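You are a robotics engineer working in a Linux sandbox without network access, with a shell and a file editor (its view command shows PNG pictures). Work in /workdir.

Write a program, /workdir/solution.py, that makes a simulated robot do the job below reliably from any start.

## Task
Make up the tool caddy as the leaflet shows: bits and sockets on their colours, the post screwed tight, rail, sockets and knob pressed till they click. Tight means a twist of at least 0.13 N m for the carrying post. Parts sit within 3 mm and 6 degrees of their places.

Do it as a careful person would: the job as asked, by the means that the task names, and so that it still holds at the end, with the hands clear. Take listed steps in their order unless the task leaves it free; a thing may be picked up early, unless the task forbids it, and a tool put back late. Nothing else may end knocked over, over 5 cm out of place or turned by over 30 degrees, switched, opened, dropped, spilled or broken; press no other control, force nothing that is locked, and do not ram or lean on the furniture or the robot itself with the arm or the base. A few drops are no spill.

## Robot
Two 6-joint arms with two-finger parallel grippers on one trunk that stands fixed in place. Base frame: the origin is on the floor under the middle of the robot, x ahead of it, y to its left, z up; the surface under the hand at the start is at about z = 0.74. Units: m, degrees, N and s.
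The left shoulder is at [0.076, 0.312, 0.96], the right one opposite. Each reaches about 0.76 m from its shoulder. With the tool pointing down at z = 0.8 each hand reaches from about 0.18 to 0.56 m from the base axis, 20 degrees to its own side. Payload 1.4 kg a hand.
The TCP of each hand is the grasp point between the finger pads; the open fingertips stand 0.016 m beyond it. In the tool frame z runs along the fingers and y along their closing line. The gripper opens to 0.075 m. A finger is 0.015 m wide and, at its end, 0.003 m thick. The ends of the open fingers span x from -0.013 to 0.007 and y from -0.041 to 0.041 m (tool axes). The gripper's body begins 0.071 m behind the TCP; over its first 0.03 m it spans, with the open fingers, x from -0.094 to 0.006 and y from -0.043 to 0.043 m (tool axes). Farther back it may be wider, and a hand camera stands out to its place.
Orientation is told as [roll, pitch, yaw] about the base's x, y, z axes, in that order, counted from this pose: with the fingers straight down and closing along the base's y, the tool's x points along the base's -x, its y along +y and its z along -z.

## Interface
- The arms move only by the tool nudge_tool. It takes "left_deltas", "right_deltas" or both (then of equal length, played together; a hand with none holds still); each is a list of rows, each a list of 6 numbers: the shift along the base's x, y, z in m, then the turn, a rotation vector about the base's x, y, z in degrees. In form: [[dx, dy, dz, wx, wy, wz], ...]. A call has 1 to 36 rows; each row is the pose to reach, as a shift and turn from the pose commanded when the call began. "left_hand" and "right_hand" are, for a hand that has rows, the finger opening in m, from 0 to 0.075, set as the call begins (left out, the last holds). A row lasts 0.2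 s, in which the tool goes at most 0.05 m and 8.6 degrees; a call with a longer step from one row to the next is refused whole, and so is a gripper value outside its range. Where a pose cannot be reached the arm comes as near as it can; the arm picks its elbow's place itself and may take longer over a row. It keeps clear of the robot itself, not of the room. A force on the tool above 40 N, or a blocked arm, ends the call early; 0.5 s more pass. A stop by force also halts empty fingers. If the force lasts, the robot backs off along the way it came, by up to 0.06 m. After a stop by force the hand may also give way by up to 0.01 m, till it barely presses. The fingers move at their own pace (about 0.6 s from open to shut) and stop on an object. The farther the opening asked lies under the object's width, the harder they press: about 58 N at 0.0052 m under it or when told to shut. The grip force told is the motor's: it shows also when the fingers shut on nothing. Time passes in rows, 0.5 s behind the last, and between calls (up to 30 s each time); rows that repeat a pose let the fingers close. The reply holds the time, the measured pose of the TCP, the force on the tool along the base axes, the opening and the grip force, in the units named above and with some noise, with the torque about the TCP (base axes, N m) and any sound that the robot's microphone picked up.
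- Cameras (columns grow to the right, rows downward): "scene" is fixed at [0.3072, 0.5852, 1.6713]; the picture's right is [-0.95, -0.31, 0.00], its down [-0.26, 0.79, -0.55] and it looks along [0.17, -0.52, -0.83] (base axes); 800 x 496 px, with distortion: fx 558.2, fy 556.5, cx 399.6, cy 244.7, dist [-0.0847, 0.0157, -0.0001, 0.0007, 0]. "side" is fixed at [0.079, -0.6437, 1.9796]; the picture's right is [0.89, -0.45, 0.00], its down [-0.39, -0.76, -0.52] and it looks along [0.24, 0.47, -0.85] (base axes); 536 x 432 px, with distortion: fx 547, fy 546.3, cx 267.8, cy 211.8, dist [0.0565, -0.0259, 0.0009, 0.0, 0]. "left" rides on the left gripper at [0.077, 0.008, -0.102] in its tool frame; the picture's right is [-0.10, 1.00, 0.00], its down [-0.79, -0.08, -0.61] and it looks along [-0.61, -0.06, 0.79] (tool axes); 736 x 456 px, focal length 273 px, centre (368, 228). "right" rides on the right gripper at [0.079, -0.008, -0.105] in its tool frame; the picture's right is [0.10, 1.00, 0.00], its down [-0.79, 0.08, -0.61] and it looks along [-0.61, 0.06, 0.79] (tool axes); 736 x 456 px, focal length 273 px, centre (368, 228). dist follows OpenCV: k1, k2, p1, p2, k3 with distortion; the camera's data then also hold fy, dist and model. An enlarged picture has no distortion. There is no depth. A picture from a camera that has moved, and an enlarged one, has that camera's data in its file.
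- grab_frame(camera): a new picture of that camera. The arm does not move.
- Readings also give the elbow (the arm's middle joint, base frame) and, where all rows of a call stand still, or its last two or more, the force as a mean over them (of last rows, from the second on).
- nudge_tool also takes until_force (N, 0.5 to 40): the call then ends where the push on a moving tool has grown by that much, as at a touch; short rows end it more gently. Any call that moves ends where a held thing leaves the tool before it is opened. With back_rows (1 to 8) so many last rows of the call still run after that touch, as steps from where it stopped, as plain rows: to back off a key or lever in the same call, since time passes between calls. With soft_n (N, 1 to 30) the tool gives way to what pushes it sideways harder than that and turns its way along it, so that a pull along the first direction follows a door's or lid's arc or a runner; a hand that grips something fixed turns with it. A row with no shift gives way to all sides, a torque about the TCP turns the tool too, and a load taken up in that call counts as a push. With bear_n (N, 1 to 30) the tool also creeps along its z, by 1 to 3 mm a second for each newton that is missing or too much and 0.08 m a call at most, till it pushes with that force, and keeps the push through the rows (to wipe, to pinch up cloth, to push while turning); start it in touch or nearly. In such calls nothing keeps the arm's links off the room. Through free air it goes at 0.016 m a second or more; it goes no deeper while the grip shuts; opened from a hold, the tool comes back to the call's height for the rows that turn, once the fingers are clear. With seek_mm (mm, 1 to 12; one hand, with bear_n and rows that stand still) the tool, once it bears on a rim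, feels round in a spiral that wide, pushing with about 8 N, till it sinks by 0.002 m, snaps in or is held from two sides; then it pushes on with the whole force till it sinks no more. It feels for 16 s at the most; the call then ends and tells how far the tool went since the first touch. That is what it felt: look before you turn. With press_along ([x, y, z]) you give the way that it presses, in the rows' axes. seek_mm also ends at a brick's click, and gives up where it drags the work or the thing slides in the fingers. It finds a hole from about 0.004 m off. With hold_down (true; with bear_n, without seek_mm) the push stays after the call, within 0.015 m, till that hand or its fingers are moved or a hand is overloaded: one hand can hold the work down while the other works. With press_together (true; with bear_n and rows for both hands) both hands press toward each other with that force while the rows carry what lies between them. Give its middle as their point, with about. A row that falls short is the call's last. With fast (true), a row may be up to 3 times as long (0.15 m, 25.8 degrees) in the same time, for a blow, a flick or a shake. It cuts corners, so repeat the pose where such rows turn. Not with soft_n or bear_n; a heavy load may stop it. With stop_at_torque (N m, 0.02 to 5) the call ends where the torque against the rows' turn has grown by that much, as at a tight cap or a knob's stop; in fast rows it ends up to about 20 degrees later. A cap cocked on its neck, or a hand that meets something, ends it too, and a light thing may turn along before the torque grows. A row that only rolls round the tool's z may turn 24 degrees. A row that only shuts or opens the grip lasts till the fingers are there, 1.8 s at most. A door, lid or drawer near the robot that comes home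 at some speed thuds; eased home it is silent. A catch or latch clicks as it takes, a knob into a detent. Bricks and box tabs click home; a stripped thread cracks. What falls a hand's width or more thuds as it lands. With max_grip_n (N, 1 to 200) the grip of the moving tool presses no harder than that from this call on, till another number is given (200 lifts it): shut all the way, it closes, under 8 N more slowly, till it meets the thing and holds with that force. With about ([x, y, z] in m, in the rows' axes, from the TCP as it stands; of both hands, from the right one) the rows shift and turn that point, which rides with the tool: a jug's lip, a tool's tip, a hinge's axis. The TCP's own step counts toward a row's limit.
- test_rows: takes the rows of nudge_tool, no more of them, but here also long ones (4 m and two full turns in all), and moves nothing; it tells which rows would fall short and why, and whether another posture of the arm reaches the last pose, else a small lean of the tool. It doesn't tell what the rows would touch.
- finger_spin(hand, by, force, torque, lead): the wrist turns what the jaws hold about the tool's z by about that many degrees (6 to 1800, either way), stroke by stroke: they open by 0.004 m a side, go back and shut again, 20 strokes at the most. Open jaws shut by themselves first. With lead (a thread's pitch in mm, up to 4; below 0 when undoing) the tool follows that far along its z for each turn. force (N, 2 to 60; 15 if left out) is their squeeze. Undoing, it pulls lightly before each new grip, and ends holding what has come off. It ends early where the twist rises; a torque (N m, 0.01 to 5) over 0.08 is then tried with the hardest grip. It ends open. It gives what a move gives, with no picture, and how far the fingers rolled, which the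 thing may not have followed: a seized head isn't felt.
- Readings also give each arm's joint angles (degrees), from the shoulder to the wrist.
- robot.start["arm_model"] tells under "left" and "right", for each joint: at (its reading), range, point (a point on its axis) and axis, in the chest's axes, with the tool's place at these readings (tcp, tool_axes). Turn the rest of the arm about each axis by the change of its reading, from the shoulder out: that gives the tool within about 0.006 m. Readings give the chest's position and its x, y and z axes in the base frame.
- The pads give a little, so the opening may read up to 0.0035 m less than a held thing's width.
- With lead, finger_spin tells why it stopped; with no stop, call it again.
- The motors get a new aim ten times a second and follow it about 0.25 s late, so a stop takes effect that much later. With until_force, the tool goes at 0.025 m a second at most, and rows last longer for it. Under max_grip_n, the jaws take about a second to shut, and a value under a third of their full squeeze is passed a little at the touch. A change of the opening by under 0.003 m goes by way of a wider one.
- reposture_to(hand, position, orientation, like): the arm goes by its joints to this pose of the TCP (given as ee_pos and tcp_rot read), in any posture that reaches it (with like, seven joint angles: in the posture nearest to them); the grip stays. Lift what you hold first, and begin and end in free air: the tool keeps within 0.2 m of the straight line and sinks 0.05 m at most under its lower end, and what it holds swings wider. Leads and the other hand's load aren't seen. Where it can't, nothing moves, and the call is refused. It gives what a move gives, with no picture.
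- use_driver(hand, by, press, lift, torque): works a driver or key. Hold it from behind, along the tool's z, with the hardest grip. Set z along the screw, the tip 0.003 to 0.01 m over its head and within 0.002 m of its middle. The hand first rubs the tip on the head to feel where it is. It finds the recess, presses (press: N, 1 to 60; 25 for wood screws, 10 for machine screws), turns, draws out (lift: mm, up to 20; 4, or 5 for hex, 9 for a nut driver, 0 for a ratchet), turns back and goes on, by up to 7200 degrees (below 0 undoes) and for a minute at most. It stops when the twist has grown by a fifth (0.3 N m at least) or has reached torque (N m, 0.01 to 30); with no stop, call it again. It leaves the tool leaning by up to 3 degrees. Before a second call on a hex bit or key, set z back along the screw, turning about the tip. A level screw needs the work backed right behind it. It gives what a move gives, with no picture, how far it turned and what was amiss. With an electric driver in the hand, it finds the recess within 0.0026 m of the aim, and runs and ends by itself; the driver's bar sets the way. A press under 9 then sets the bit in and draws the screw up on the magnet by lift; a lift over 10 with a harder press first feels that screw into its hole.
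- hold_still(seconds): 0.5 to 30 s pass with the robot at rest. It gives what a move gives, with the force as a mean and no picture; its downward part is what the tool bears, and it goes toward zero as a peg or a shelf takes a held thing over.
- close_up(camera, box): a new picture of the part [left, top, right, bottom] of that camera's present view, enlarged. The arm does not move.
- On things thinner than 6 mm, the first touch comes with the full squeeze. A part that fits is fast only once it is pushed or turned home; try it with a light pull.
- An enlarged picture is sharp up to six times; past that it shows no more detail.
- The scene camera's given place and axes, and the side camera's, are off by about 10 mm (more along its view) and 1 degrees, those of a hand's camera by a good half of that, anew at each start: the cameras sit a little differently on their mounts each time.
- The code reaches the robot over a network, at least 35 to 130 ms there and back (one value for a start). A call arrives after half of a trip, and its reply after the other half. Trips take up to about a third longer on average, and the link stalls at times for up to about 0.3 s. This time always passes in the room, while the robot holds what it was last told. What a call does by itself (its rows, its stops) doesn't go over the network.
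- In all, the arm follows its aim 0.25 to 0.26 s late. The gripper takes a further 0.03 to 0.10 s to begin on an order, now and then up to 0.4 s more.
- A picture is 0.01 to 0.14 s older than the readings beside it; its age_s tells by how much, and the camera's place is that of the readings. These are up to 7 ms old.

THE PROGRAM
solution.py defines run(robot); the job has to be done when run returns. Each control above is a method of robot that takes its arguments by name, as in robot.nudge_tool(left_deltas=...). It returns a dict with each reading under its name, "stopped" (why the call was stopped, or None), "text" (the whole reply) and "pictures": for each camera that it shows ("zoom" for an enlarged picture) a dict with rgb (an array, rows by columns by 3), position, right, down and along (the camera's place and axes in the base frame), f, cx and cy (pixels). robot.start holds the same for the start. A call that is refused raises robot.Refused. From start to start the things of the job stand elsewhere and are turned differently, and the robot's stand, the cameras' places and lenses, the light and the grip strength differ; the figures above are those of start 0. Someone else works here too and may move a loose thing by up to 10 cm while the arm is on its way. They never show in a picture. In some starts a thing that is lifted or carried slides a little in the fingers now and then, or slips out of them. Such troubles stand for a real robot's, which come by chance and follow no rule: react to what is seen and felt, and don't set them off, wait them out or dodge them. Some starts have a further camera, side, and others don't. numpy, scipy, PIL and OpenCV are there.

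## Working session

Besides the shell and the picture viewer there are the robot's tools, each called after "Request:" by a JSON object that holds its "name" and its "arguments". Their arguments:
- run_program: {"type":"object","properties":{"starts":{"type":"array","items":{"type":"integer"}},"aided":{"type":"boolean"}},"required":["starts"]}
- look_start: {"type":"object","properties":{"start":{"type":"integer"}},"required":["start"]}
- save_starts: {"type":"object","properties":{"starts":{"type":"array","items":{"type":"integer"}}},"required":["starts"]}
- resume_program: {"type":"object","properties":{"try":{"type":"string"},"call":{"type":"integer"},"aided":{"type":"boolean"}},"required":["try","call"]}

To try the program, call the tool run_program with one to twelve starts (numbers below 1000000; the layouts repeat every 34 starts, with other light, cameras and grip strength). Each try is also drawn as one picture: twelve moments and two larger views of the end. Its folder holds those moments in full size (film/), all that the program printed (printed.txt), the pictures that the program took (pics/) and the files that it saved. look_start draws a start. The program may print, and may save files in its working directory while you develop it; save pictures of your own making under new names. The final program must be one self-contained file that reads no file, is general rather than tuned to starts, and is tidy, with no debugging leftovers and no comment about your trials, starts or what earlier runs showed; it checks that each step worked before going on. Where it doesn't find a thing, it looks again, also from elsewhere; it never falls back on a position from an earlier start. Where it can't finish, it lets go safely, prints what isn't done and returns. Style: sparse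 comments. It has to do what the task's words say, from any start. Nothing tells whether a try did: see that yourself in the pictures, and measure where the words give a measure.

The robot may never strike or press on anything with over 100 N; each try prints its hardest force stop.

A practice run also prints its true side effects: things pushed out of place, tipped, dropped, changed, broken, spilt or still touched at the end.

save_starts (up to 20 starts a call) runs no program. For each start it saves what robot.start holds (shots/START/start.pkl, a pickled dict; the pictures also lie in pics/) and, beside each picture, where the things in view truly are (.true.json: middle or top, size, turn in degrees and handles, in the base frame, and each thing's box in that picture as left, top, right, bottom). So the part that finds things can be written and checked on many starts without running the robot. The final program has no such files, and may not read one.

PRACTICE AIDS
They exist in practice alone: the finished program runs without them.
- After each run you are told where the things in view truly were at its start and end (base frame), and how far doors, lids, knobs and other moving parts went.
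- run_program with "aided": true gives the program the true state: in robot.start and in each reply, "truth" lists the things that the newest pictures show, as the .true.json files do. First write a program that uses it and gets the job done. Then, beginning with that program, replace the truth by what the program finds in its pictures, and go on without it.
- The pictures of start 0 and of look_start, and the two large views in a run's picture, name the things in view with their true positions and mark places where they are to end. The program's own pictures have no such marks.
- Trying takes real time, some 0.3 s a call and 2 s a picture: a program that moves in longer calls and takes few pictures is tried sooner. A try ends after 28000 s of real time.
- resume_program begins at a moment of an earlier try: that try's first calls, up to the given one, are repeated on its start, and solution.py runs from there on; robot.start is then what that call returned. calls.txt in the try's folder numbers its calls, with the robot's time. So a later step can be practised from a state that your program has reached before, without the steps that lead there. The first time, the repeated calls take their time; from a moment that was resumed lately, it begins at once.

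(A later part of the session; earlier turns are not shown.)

View /workdir/v/a.png

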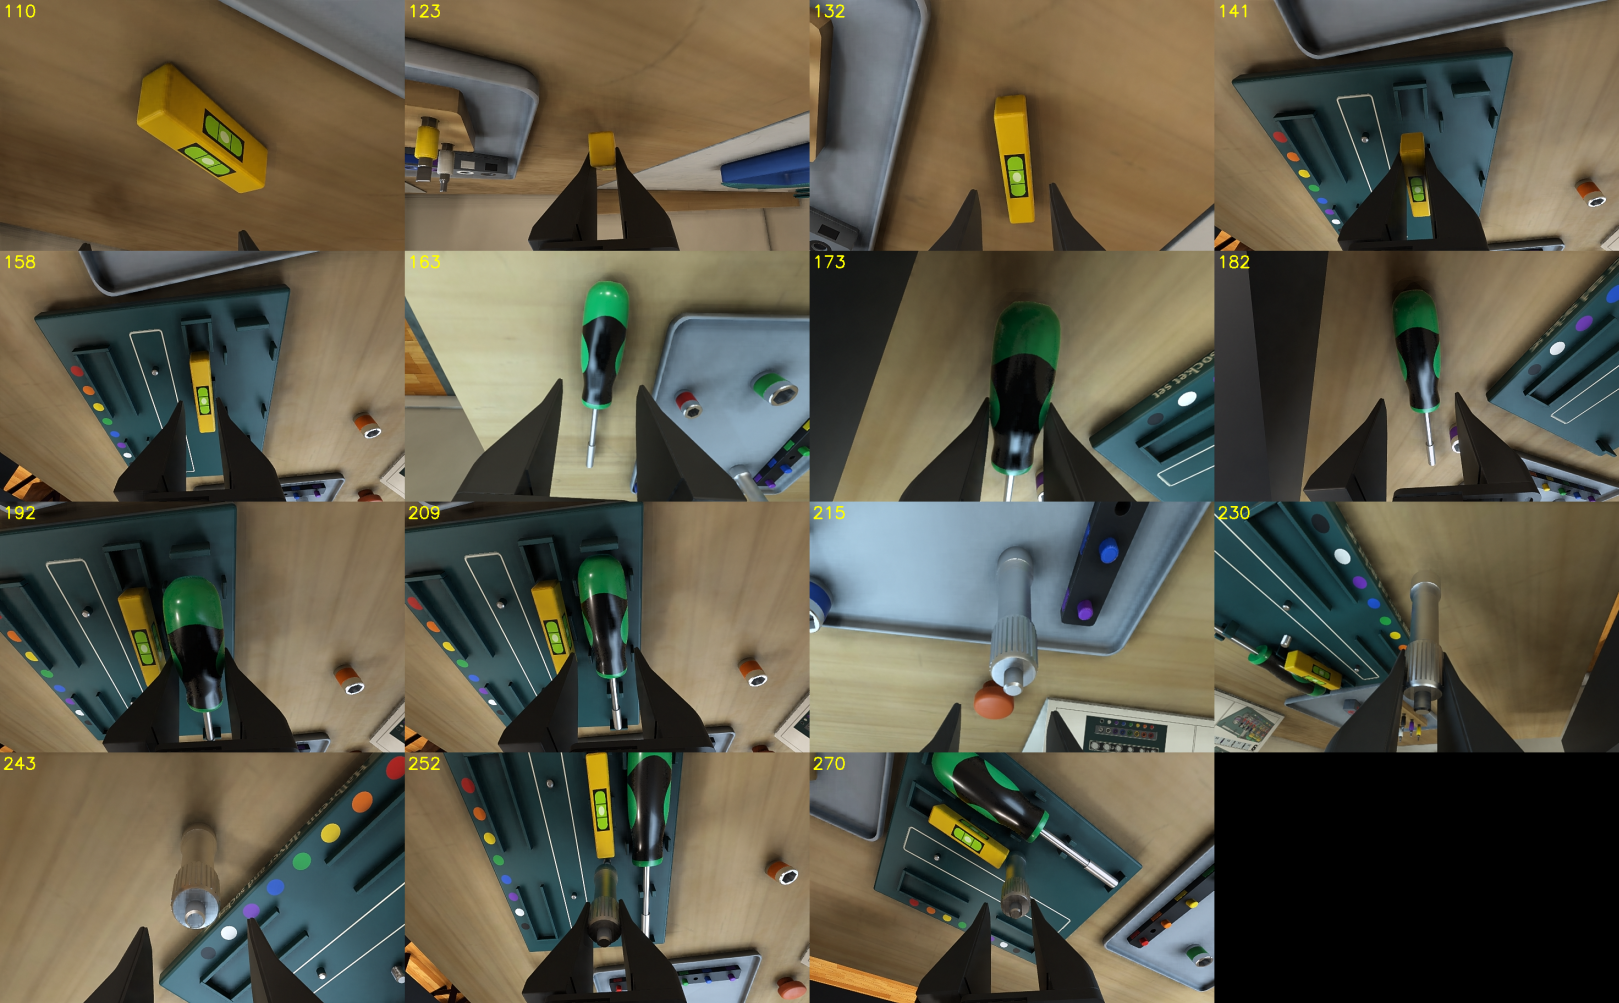

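```bash
cd /workdir && ls && wc -l src/*.py *.py && cat solution.py
```

```text
CAL0.pkl
P7.pkl
__pycache__
ana.py
cal0.py
cal1.py
cal10.pkl
cal2.py
cal3.py
cal4.py
cal6.pkl
ck.py
dev.py
dims.py
exp.py
mont.py
obs.pkl
off.py
pics
runs
shots
solution.py
src
start0
t1.py
t2.out
t2.py
t3.py
t4.py
t5.py
t6.py
t7.py
tr.py
truth.py
v
vs.pkl
   119 src/arm.py
    84 src/calib.py
   191 src/job.py
   136 src/kin.py
   127 src/parts.py
   250 src/plan.py
   131 src/shapes.py
   268 src/vision.py
   243 src/world.py
    16 ana.py
    67 cal0.py
    26 cal1.py
    19 cal2.py
    32 cal3.py
    27 cal4.py
    17 ck.py
    69 dev.py
    27 dims.py
    30 exp.py
    12 mont.py
    31 off.py
     9 solution.py
    24 t1.py
    27 t2.py
    16 t3.py
    18 t4.py
    15 t5.py
    27 t6.py
    44 t7.py
     8 tr.py
     7 truth.py
  2117 total
import sys; sys.path.insert(0,'/workdir')
from exp import *
def run(robot):
    J=Job(Rec(robot)); W=J.world
    J.survey(); J.take_stock(); save(J,'stock')
    st,bl=plan_drag(W,J.arms)
    J.drag_base(st); save(J,'drag')
    do(J,W.parts[:3])
    J.park()
```

```bash
cd /workdir && cat src/kin.py src/arm.py src/shapes.py
```

```text
import numpy as np
from scipy.spatial.transform import Rotation as Rot

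DOWN = np.diag([-1.0, 1.0, -1.0])
ARM_Y = {'left': 0.3, 'right': -0.3}
UPPER, FORE, BEND = 0.264, np.hypot(0.245, 0.06), np.arctan2(0.06, 0.245)
WRIST, TOOL = 0.074, np.array([0.044, 0.0, 0.1663])
STRETCH = 0.25
Q_LO = np.radians([-140, -88, 2, -88, -88, -118])
Q_HI = np.radians([140, 118, 175, 88, 88, 118])


def rot(axis, a):
    a = np.asarray(a, float)
    R = np.zeros(a.shape + (3, 3))
    i, j = (axis + 1) % 3, (axis + 2) % 3
    R[..., axis, axis] = 1
    R[..., i, i] = R[..., j, j] = np.cos(a)
    R[..., j, i] = np.sin(a)
    R[..., i, j] = -np.sin(a)
    return R


def frame(R=None, p=(0, 0, 0)):
    R = np.eye(3) if R is None else np.asarray(R)
    p = np.asarray(p, float)
    T = np.zeros(np.broadcast_shapes(R.shape[:-2], p.shape[:-1]) + (4, 4))
    T[..., :3, :3], T[..., :3, 3], T[..., 3, 3] = R, p, 1
    return T


def flat(x, y, z, yaw):
    return frame(rot(2, yaw), (x, y, z))


def inv(T):
    Rt = np.swapaxes(T[..., :3, :3], -1, -2)
    return frame(Rt, -(Rt @ T[..., :3, 3:])[..., 0])


def put(T, pts):
    return np.asarray(pts, float) @ np.swapaxes(T[..., :3, :3], -1, -2) + (T[..., None, :3, 3] if T.ndim > 2 else T[:3, 3])


def turn(v):
    return Rot.from_rotvec(v).as_matrix()


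def turn_of(R):
    return Rot.from_matrix(R).as_rotvec()


def twist(v):
    return frame(turn(v[3:6]), v[:3])


def yaw_of(T):
    return np.arctan2(T[1, 0], T[0, 0])


def wrap(a):
    return (a + np.pi) % (2 * np.pi) - np.pi


def raised(T, dz):
    return frame(None, (0, 0, dz)) @ T


def between(a, b, n):
    t = np.arange(1, n + 1)[:, None] / n
    return frame(turn(t * turn_of(b[:3, :3] @ a[:3, :3].T)) @ a[:3, :3], a[:3, 3] + t * (b[:3, 3] - a[:3, 3]))


def links(hand, q):
    q = np.asarray(q, float)
    R1 = rot(2, q[..., 0])
    R2 = R1 @ rot(1, q[..., 1])
    R3 = R2 @ rot(1, q[..., 2] - np.pi / 2)
    R4 = R3 @ rot(1, q[..., 3] - np.pi / 2)
    R5 = R4 @ rot(0, q[..., 4])
    R6 = R5 @ rot(2, q[..., 5]) @ DOWN
    shoulder = np.array([0.06, ARM_Y[hand], 0.96]) + 0.02 * R1[..., 0]
    elbow = shoulder + UPPER * R2[..., 2]
    knuckle = elbow + R3 @ np.array([0.245, 0, 0.06])
    wrist = knuckle - WRIST * R4[..., 2]
    return (shoulder, elbow, knuckle, wrist), (R1, R2, R3, R4, R5), frame(R6, wrist + R6 @ TOOL)


def forward(hand, q):
    return links(hand, q)[2]


def solve(hand, T):
    """Joint angles for tool poses, and how far (rad) each stays from the nearest limit."""
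    R = T[..., :3, :3]
    w = T[..., :3, 3] - R @ TOOL - np.array([0.06, ARM_Y[hand], 0.96])
    a1 = np.arctan2(w[..., 1], w[..., 0])
    M = rot(2, -a1) @ R @ DOWN
    pitch = np.arctan2(M[..., 0, 2], M[..., 2, 2])
    a5 = -np.arcsin(np.clip(M[..., 1, 2], -1, 1))
    a6 = np.arctan2(M[..., 1, 0], M[..., 1, 1])
    r = np.hypot(w[..., 0], w[..., 1]) - 0.02 + WRIST * np.sin(pitch)
    z = w[..., 2] + WRIST * np.cos(pitch)
    c = (r * r + z * z - UPPER ** 2 - FORE ** 2) / (2 * UPPER * FORE)
    e = np.arccos(np.clip(c, -1, np.cos(STRETCH)))
    a2 = np.arctan2(r, z) - np.arctan2(FORE * np.sin(e), UPPER + FORE * np.cos(e))
    a3 = e + BEND
    q = np.stack([a1, a2, a3, pitch + np.pi - a2 - a3, a5, a6], -1)
    room = np.minimum(q - Q_LO, Q_HI - q).min(-1)
    return np.clip(q, Q_LO, Q_HI), np.minimum(room, np.where(e > STRETCH + 1e-6, e - STRETCH, 3 * (np.cos(STRETCH) - c)))


def jacobian(hand, q):
    T, moved = forward(hand, q), forward(hand, q + 1e-6 * np.eye(6))
    return np.c_[moved[:, :3, 3] - T[:3, 3], turn_of(moved[:, :3, :3] @ T[:3, :3].T)].T / 1e-6


def read_pose(reply, hand):
    return frame(Rot.from_euler('xyz', reply[hand + '_tcp_rot'], degrees=True).as_matrix() @ DOWN, reply[hand + '_ee_pos'])


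def read_joints(reply, hand):
    j = np.radians(reply[hand + '_joint angles'])
    s = 1 if hand == 'right' else -1
    q = np.array([s * j[0], j[1], j[3], j[4], s * (np.pi / 2 - j[5]), -s * j[6]])
    J = jacobian(hand, q)[:3]
    return q + J.T @ np.linalg.solve(J @ J.T + 0.02 * np.eye(3), reply[hand + '_ee_pos'] - forward(hand, q)[:3, 3])


def angles(T):
    return Rot.from_matrix(T[:3, :3] @ DOWN).as_euler('xyz', degrees=True)


def aim(yaw, lean=0.0, roll=0.0):
    """Tool axes for a heading, leant about the closing line and rolled about the tool's x."""
    return rot(2, yaw) @ rot(0, roll) @ rot(1, -np.asarray(lean)) @ DOWN
import numpy as np
from kin import *

STIFFNESS = np.array([75, 75, 75, 13, 13, 13])


def load_torques(hand, q):
    """Roughly what gravity asks of each joint."""
    (shoulder, elbow, knuckle, wrist), axes, tool = links(hand, q)
    masses = [(1.4, (shoulder + elbow) / 2), (1.0, (elbow + knuckle) / 2), (0.45, knuckle), (0.4, wrist),
              (0.7, wrist + 0.06 * tool[..., :3, 2])]
    torques = np.zeros(np.shape(q))
    for joint, at, axis, first in ((1, shoulder, axes[0][..., 1], 0), (2, elbow, axes[0][..., 1], 1),
                                   (3, knuckle, axes[0][..., 1], 2), (4, wrist, axes[3][..., 0], 4)):
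        lever = sum(m * (place - at) for m, place in masses[first:])
        torques[..., joint] = 9.81 * (lever[..., 0] * axis[..., 1] - lever[..., 1] * axis[..., 0])
    return torques


def camera_pose(picture):
    axes = np.array([picture['right'], picture['down'], picture['along']]).T
    return frame(Rot.from_matrix(axes).as_matrix(), picture['position'])


class Arm:
    """One arm, moved in true coordinates through a model of its errors."""

    def __init__(self, robot, hand):
        self.robot, self.hand = robot, hand
        self.errors = np.zeros(24)
        self.note(robot.start)
        self.order = self.q
        picture = robot.start['pictures'][hand]
        self.mount = inv(forward(hand, self.q)) @ camera_pose(picture)
        self.lens = picture['f'], np.array([picture['cx'], picture['cy']])

    def true(self, q, errors=None):
        """Errors: joint offsets, camera mount twist, joint sag, trunk twist."""
        e = self.errors if errors is None else errors
        return twist(e[18:]) @ forward(self.hand, q + e[:6] + e[12:18] * load_torques(self.hand, q))

    def camera(self, q, errors=None):
        e = self.errors if errors is None else errors
        return self.true(q, e) @ self.mount @ twist(e[6:12])

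    def joints(self, pose):
        e = self.errors
        bent = solve(self.hand, inv(twist(e[18:])) @ pose)[0] - e[:6]
        q = bent - e[12:18] * load_torques(self.hand, bent)
        return bent - e[12:18] * load_torques(self.hand, q)

    def room(self, poses):
        """How far the joints stay from their limits at these poses."""
        q, room = solve(self.hand, inv(twist(self.errors[18:])) @ poses)
        q = q - self.errors[:6]
        stretch = q[..., 2] - BEND - STRETCH
        return np.minimum(np.minimum(room, stretch), np.minimum(q - Q_LO, Q_HI - q).min(-1))

    @property
    def pose(self):
        return self.true(self.q)

    def note(self, reply):
        self.q, self.reply = read_joints(reply, self.hand), reply
        self.opening, self.force = reply[self.hand + '_opening'], np.array(reply[self.hand + '_wrist_force'])

    def play(self, path, opening=None, **options):
        """Send rows that take the command through these joint angles."""
        start, poses = forward(self.hand, self.order), forward(self.hand, path)
        rows = np.c_[poses[:, :3, 3] - start[:3, 3], np.degrees(turn_of(poses[:, :3, :3] @ start[:3, :3].T))]
        if opening is not None:
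            options[self.hand + '_hand'] = float(np.clip(opening, 0, 0.075))
        reply = self.robot.nudge_tool(**{self.hand + '_deltas': rows.round(5).tolist()}, **options)
        self.note(reply)
        self.order = self.q if reply['stopped'] else path[-1]
        return reply

    def follow(self, corners, speed=1.0, opening=None, rest=0, **options):
        """Take the command through these joint angles, easing in and out."""
        corners = np.vstack([self.order, corners])
        dense = np.concatenate([np.linspace(a, b, 12, endpoint=False) for a, b in zip(corners, corners[1:])] + [corners[-1:]])
        poses = forward(self.hand, dense)
        shift = np.linalg.norm(np.diff(poses[:, :3, 3], axis=0), axis=1)
        swing = np.linalg.norm(turn_of(poses[1:, :3, :3] @ np.swapaxes(poses[:-1, :3, :3], 1, 2)), axis=1)
        cost = np.r_[0, np.cumsum(np.maximum(shift / 0.04, swing / np.radians(7)) / speed + 1e-9)]
        n = int(np.ceil(cost[-1] + 1)) if cost[-1] > 0.3 else 1
        steps = np.minimum(np.minimum(np.arange(n) + 0.6, np.arange(n)[::-1] + 0.4), 1)
        at = np.cumsum(steps) / steps.sum() * cost[-1]
        path = np.array([np.interp(at, cost, column) for column in dense.T]).T
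        path = np.vstack([path] + [path[-1]] * max(rest, speed > 1))
        for part in np.array_split(path, -(-len(path) // 36)):
            reply = self.play(part, opening, **options, **({'fast': True} if speed > 1 else {}))
            if reply['stopped']:
                break
        return reply

    def line(self, goal, speed=1.0, opening=None, **options):
        return self.follow(self.joints(between(self.true(self.order), goal, 6)), speed, opening, **options)

    def grip(self, opening, **options):
        return self.play(self.order[None], opening, **options)

    def settle(self, goal, speed=0.5, near=0.0006, tries=5):
        """Go to a pose, and correct for friction till the readings agree with it."""
        reply = self.line(goal, speed)
        for _ in range(tries):
            miss = np.r_[goal[:3, 3] - self.pose[:3, 3], turn_of(goal[:3, :3] @ self.pose[:3, :3].T)]
            if reply['stopped'] or np.linalg.norm(miss * (1, 1, 0.6, 0.04, 0.04, 0.06)) < near or abs(miss[:3]).max() > 0.008:
                break
            order = self.true(self.order)
            reply = self.play(self.joints(frame(turn(0.8 * miss[3:]) @ order[:3, :3], order[:3, 3] + 0.8 * miss[:3]))[None])
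        return reply

    def press(self, pose, force, rows=4):
        """Wind up the soft joints so that, at this pose, the hand pushes straight down with the force."""
        q = self.joints(pose)
        wound = q - jacobian(self.hand, q)[2] * force / STIFFNESS
        swing = np.linalg.norm(turn_of(forward(self.hand, wound)[:3, :3] @ forward(self.hand, self.order)[:3, :3].T))
        return self.play(np.linspace(self.order, wound, max(rows, int(swing / 0.1) + 1) + 1)[1:])
import numpy as np
from scipy.spatial import ConvexHull
from kin import *

MM = 0.001
TABLE = 0.74
# Each paint: a typical colour, then its range of hue, saturation and value.
PAINT = {
    'red': ((175, 35, 35), (-7, 5, 0.6, 1, 30, 255)),
    'orange': ((205, 100, 30), (18, 27, 0.7, 1, 50, 255)),
    'yellow': ((200, 175, 30), (45, 56, 0.66, 1, 50, 255)),
    'green': ((40, 140, 60), (112, 146, 0.52, 1, 25, 255)),
    'blue': ((35, 75, 190), (217, 238, 0.48, 1, 30, 255)),
    'purple': ((100, 50, 160), (255, 304, 0.4, 1, 25, 255)),
    'white': ((205, 208, 205), (-180, 360, 0, 0.24, 115, 255)),
    'black': ((30, 32, 35), (-180, 360, 0, 0.45, 0, 52)),
    'teal': ((42, 82, 90), (165, 203, 0.3, 0.7, 15, 150)),
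    'grey': ((85, 90, 98), (-180, 360, 0, 0.24, 28, 125)),
    'amber': ((190, 140, 20), (37.5, 47, 0.8, 1, 50, 255)),
    'lime': ((130, 175, 35), (62, 95, 0.4, 1, 50, 255)),
    'brick': ((175, 75, 45), (8, 17, 0.55, 0.88, 50, 255)),
    'mint': ((25, 170, 95), (128, 156, 0.55, 1, 35, 255)),
    'wood': ((160, 120, 70), (26, 52, 0.3, 0.74, 25, 230)),
    'tray': ((120, 135, 150), (-180, 360, 0, 0.27, 45, 230)),
    'dark': ((45, 45, 42), (-180, 360, 0, 0.5, 0, 70)),
    'steel': ((140, 145, 148), (-180, 360, 0, 0.42, 30, 255)),
    'mixed': ((0, 0, 0), (-180, 360, 0, 1, 0, 255)),
}
NAMES = list(PAINT)
COLOURS = NAMES[:8]
STEEL, MIXED = NAMES.index('steel'), NAMES.index('mixed')


class Shape:
    """A body made of convex solids, each given as (points in mm, colour, trust in its edges)."""

    def __init__(self, solids):
        planes, edges, starts, balls = [], [], [], []
        for i, (points, _, _) in enumerate(solids):
            points = np.asarray(points, float) * MM
            hull = ConvexHull(points)
            _, first, face = np.unique(hull.equations.round(4) + 0.0, axis=0, return_index=True, return_inverse=True)
            face = face.ravel() + len(planes)
            starts.append(len(planes))
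            planes += list(hull.equations[first])
            for a, neighbours in enumerate(hull.neighbors):
                for k, b in enumerate(neighbours):
                    if face[a] < face[b]:
                        edges.append([*points[np.delete(hull.simplices[a], k)].ravel(), face[a], face[b], i])
            middle = (points.min(0) + points.max(0)) / 2
            balls.append([*middle, np.linalg.norm(points - middle, axis=1).max()])
        edges = np.array(edges)
        self.planes, self.starts, self.balls = np.array(planes), np.array(starts + [len(planes)]), np.array(balls)
        self.ends, self.faces, self.owner = edges[:, :6].reshape(-1, 2, 3), edges[:, 6:8].astype(int), edges[:, 8].astype(int)
        self.sharp = (self.planes[self.faces[:, 0], :3] * self.planes[self.faces[:, 1], :3]).sum(1) < 0.85
        self.colour = np.array([NAMES.index(s[1]) for s in solids])
        self.trust = np.array([s[2] for s in solids], float)
        self.lo, self.hi = self.ends.min((0, 1)), self.ends.max((0, 1))
        self.middle, self.radius = (self.lo + self.hi) / 2, np.linalg.norm(self.hi - self.lo) / 2
        self.solids = [np.asarray(s[0], float) * MM for s in solids]
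        self.skin = None

    def patches(self, most=14):
        """Points on the surface with their normals and colours, a few of each colour."""
        if self.skin is None:
            rng, found = np.random.default_rng(0), []
            for i, points in enumerate(self.solids):
                hull = ConvexHull(points)
                corners = points[hull.simplices]
                area = np.linalg.norm(np.cross(corners[:, 1] - corners[:, 0], corners[:, 2] - corners[:, 0]), axis=1)
                k = rng.choice(len(area), int(np.clip(area.sum() * 1e5, 12, 400)), p=area / area.sum())
                spots, normals = (rng.dirichlet((1, 1, 1), len(k))[:, :, None] * corners[k]).sum(1), hull.equations[k, :3]
                bare = self.distance(spots + 0.05 * MM * normals) > 0
                bare &= np.ptp(points, axis=0).min() > MM or normals[:, 2] > 0.9
                bare &= np.sort(np.ptp(points, axis=0))[1] > 3 * MM and self.colour[i] != MIXED
                found.append(np.c_[spots, normals, np.full(len(k), self.colour[i])][bare])
            found = rng.permutation(np.concatenate(found))
            tones = np.unique(found[:, 6])
            found = np.concatenate([found[found[:, 6] == c][:max(most, 80 // len(tones))] for c in tones])
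            self.skin = found[:, :3], found[:, 3:6], found[:, 6].astype(int)
        return self.skin

    def corners(self):
        return np.array([[x, y, z] for x in (self.lo[0], self.hi[0]) for y in (self.lo[1], self.hi[1])
                         for z in (self.lo[2], self.hi[2])])

    def cast(self, eye, rays):
        """Distance to the first hit along each unit ray, and the colour there."""
        depth, colour = np.full(len(rays), np.inf), np.full(len(rays), -1)
        offset = self.balls[:, :3] - eye
        passing = (offset ** 2).sum(1) - (rays @ offset.T) ** 2 < self.balls[:, 3] ** 2
        for i in np.flatnonzero(passing.any(0)):
            k = np.flatnonzero(passing[:, i])
            planes = self.planes[self.starts[i]:self.starts[i + 1]]
            slope = rays[k] @ planes[:, :3].T + 1e-12
            t = -(planes[:, :3] @ eye + planes[:, 3]) / slope
            near, far = np.where(slope < 0, t, -np.inf).max(1), np.where(slope > 0, t, np.inf).min(1)
            hit = (near < far) & (near > 0) & (near < depth[k])
            depth[k[hit]], colour[k[hit]] = near[hit], self.colour[i]
        return depth, colour

    def distance(self, points, limit=0.02):
        """A lower bound of each point's distance from the body, negative inside."""
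        out = np.full(len(points), limit)
        close = np.flatnonzero(((points > self.lo - limit) & (points < self.hi + limit)).all(1))
        if len(close):
            d = points[close] @ self.planes[:, :3].T + self.planes[:, 3]
            out[close] = np.minimum(np.maximum.reduceat(d, self.starts[:-1], axis=1).min(1), limit)
        return out


def box(x0, x1, y0, y1, z0, z1, colour, trust=1.0, bevel=0.0):
    points = [(x + sx * bevel * a, y + sy * bevel * b, z + sz * bevel * c)
              for x, sx in ((x0, 1), (x1, -1)) for y, sy in ((y0, 1), (y1, -1)) for z, sz in ((z0, 1), (z1, -1))
              for a, b, c in ((0, 1, 1), (1, 0, 1), (1, 1, 0))]
    return points, colour, trust


def lathe(profile, colour, x=0.0, y=0.0, trust=1.0, sides=24):
    a = np.arange(sides) * 2 * np.pi / sides
    grow = 2 / (1 + np.cos(np.pi / sides))
    return [(x + r * grow * c, y + r * grow * s, z) for z, r in profile for c, s in zip(np.cos(a), np.sin(a))], colour, trust


def disc(x, y, z, r, colour, trust=1.0):
    return lathe([(z - 0.1, r), (z, r)], colour, x, y, trust)


def lying(profile, colour, height, squash=1.0, trust=1.0):
    points = lathe(profile, colour, sides=20)[0]
    return [(z, x, height + y * squash) for x, y, z in points], colour, trust
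```

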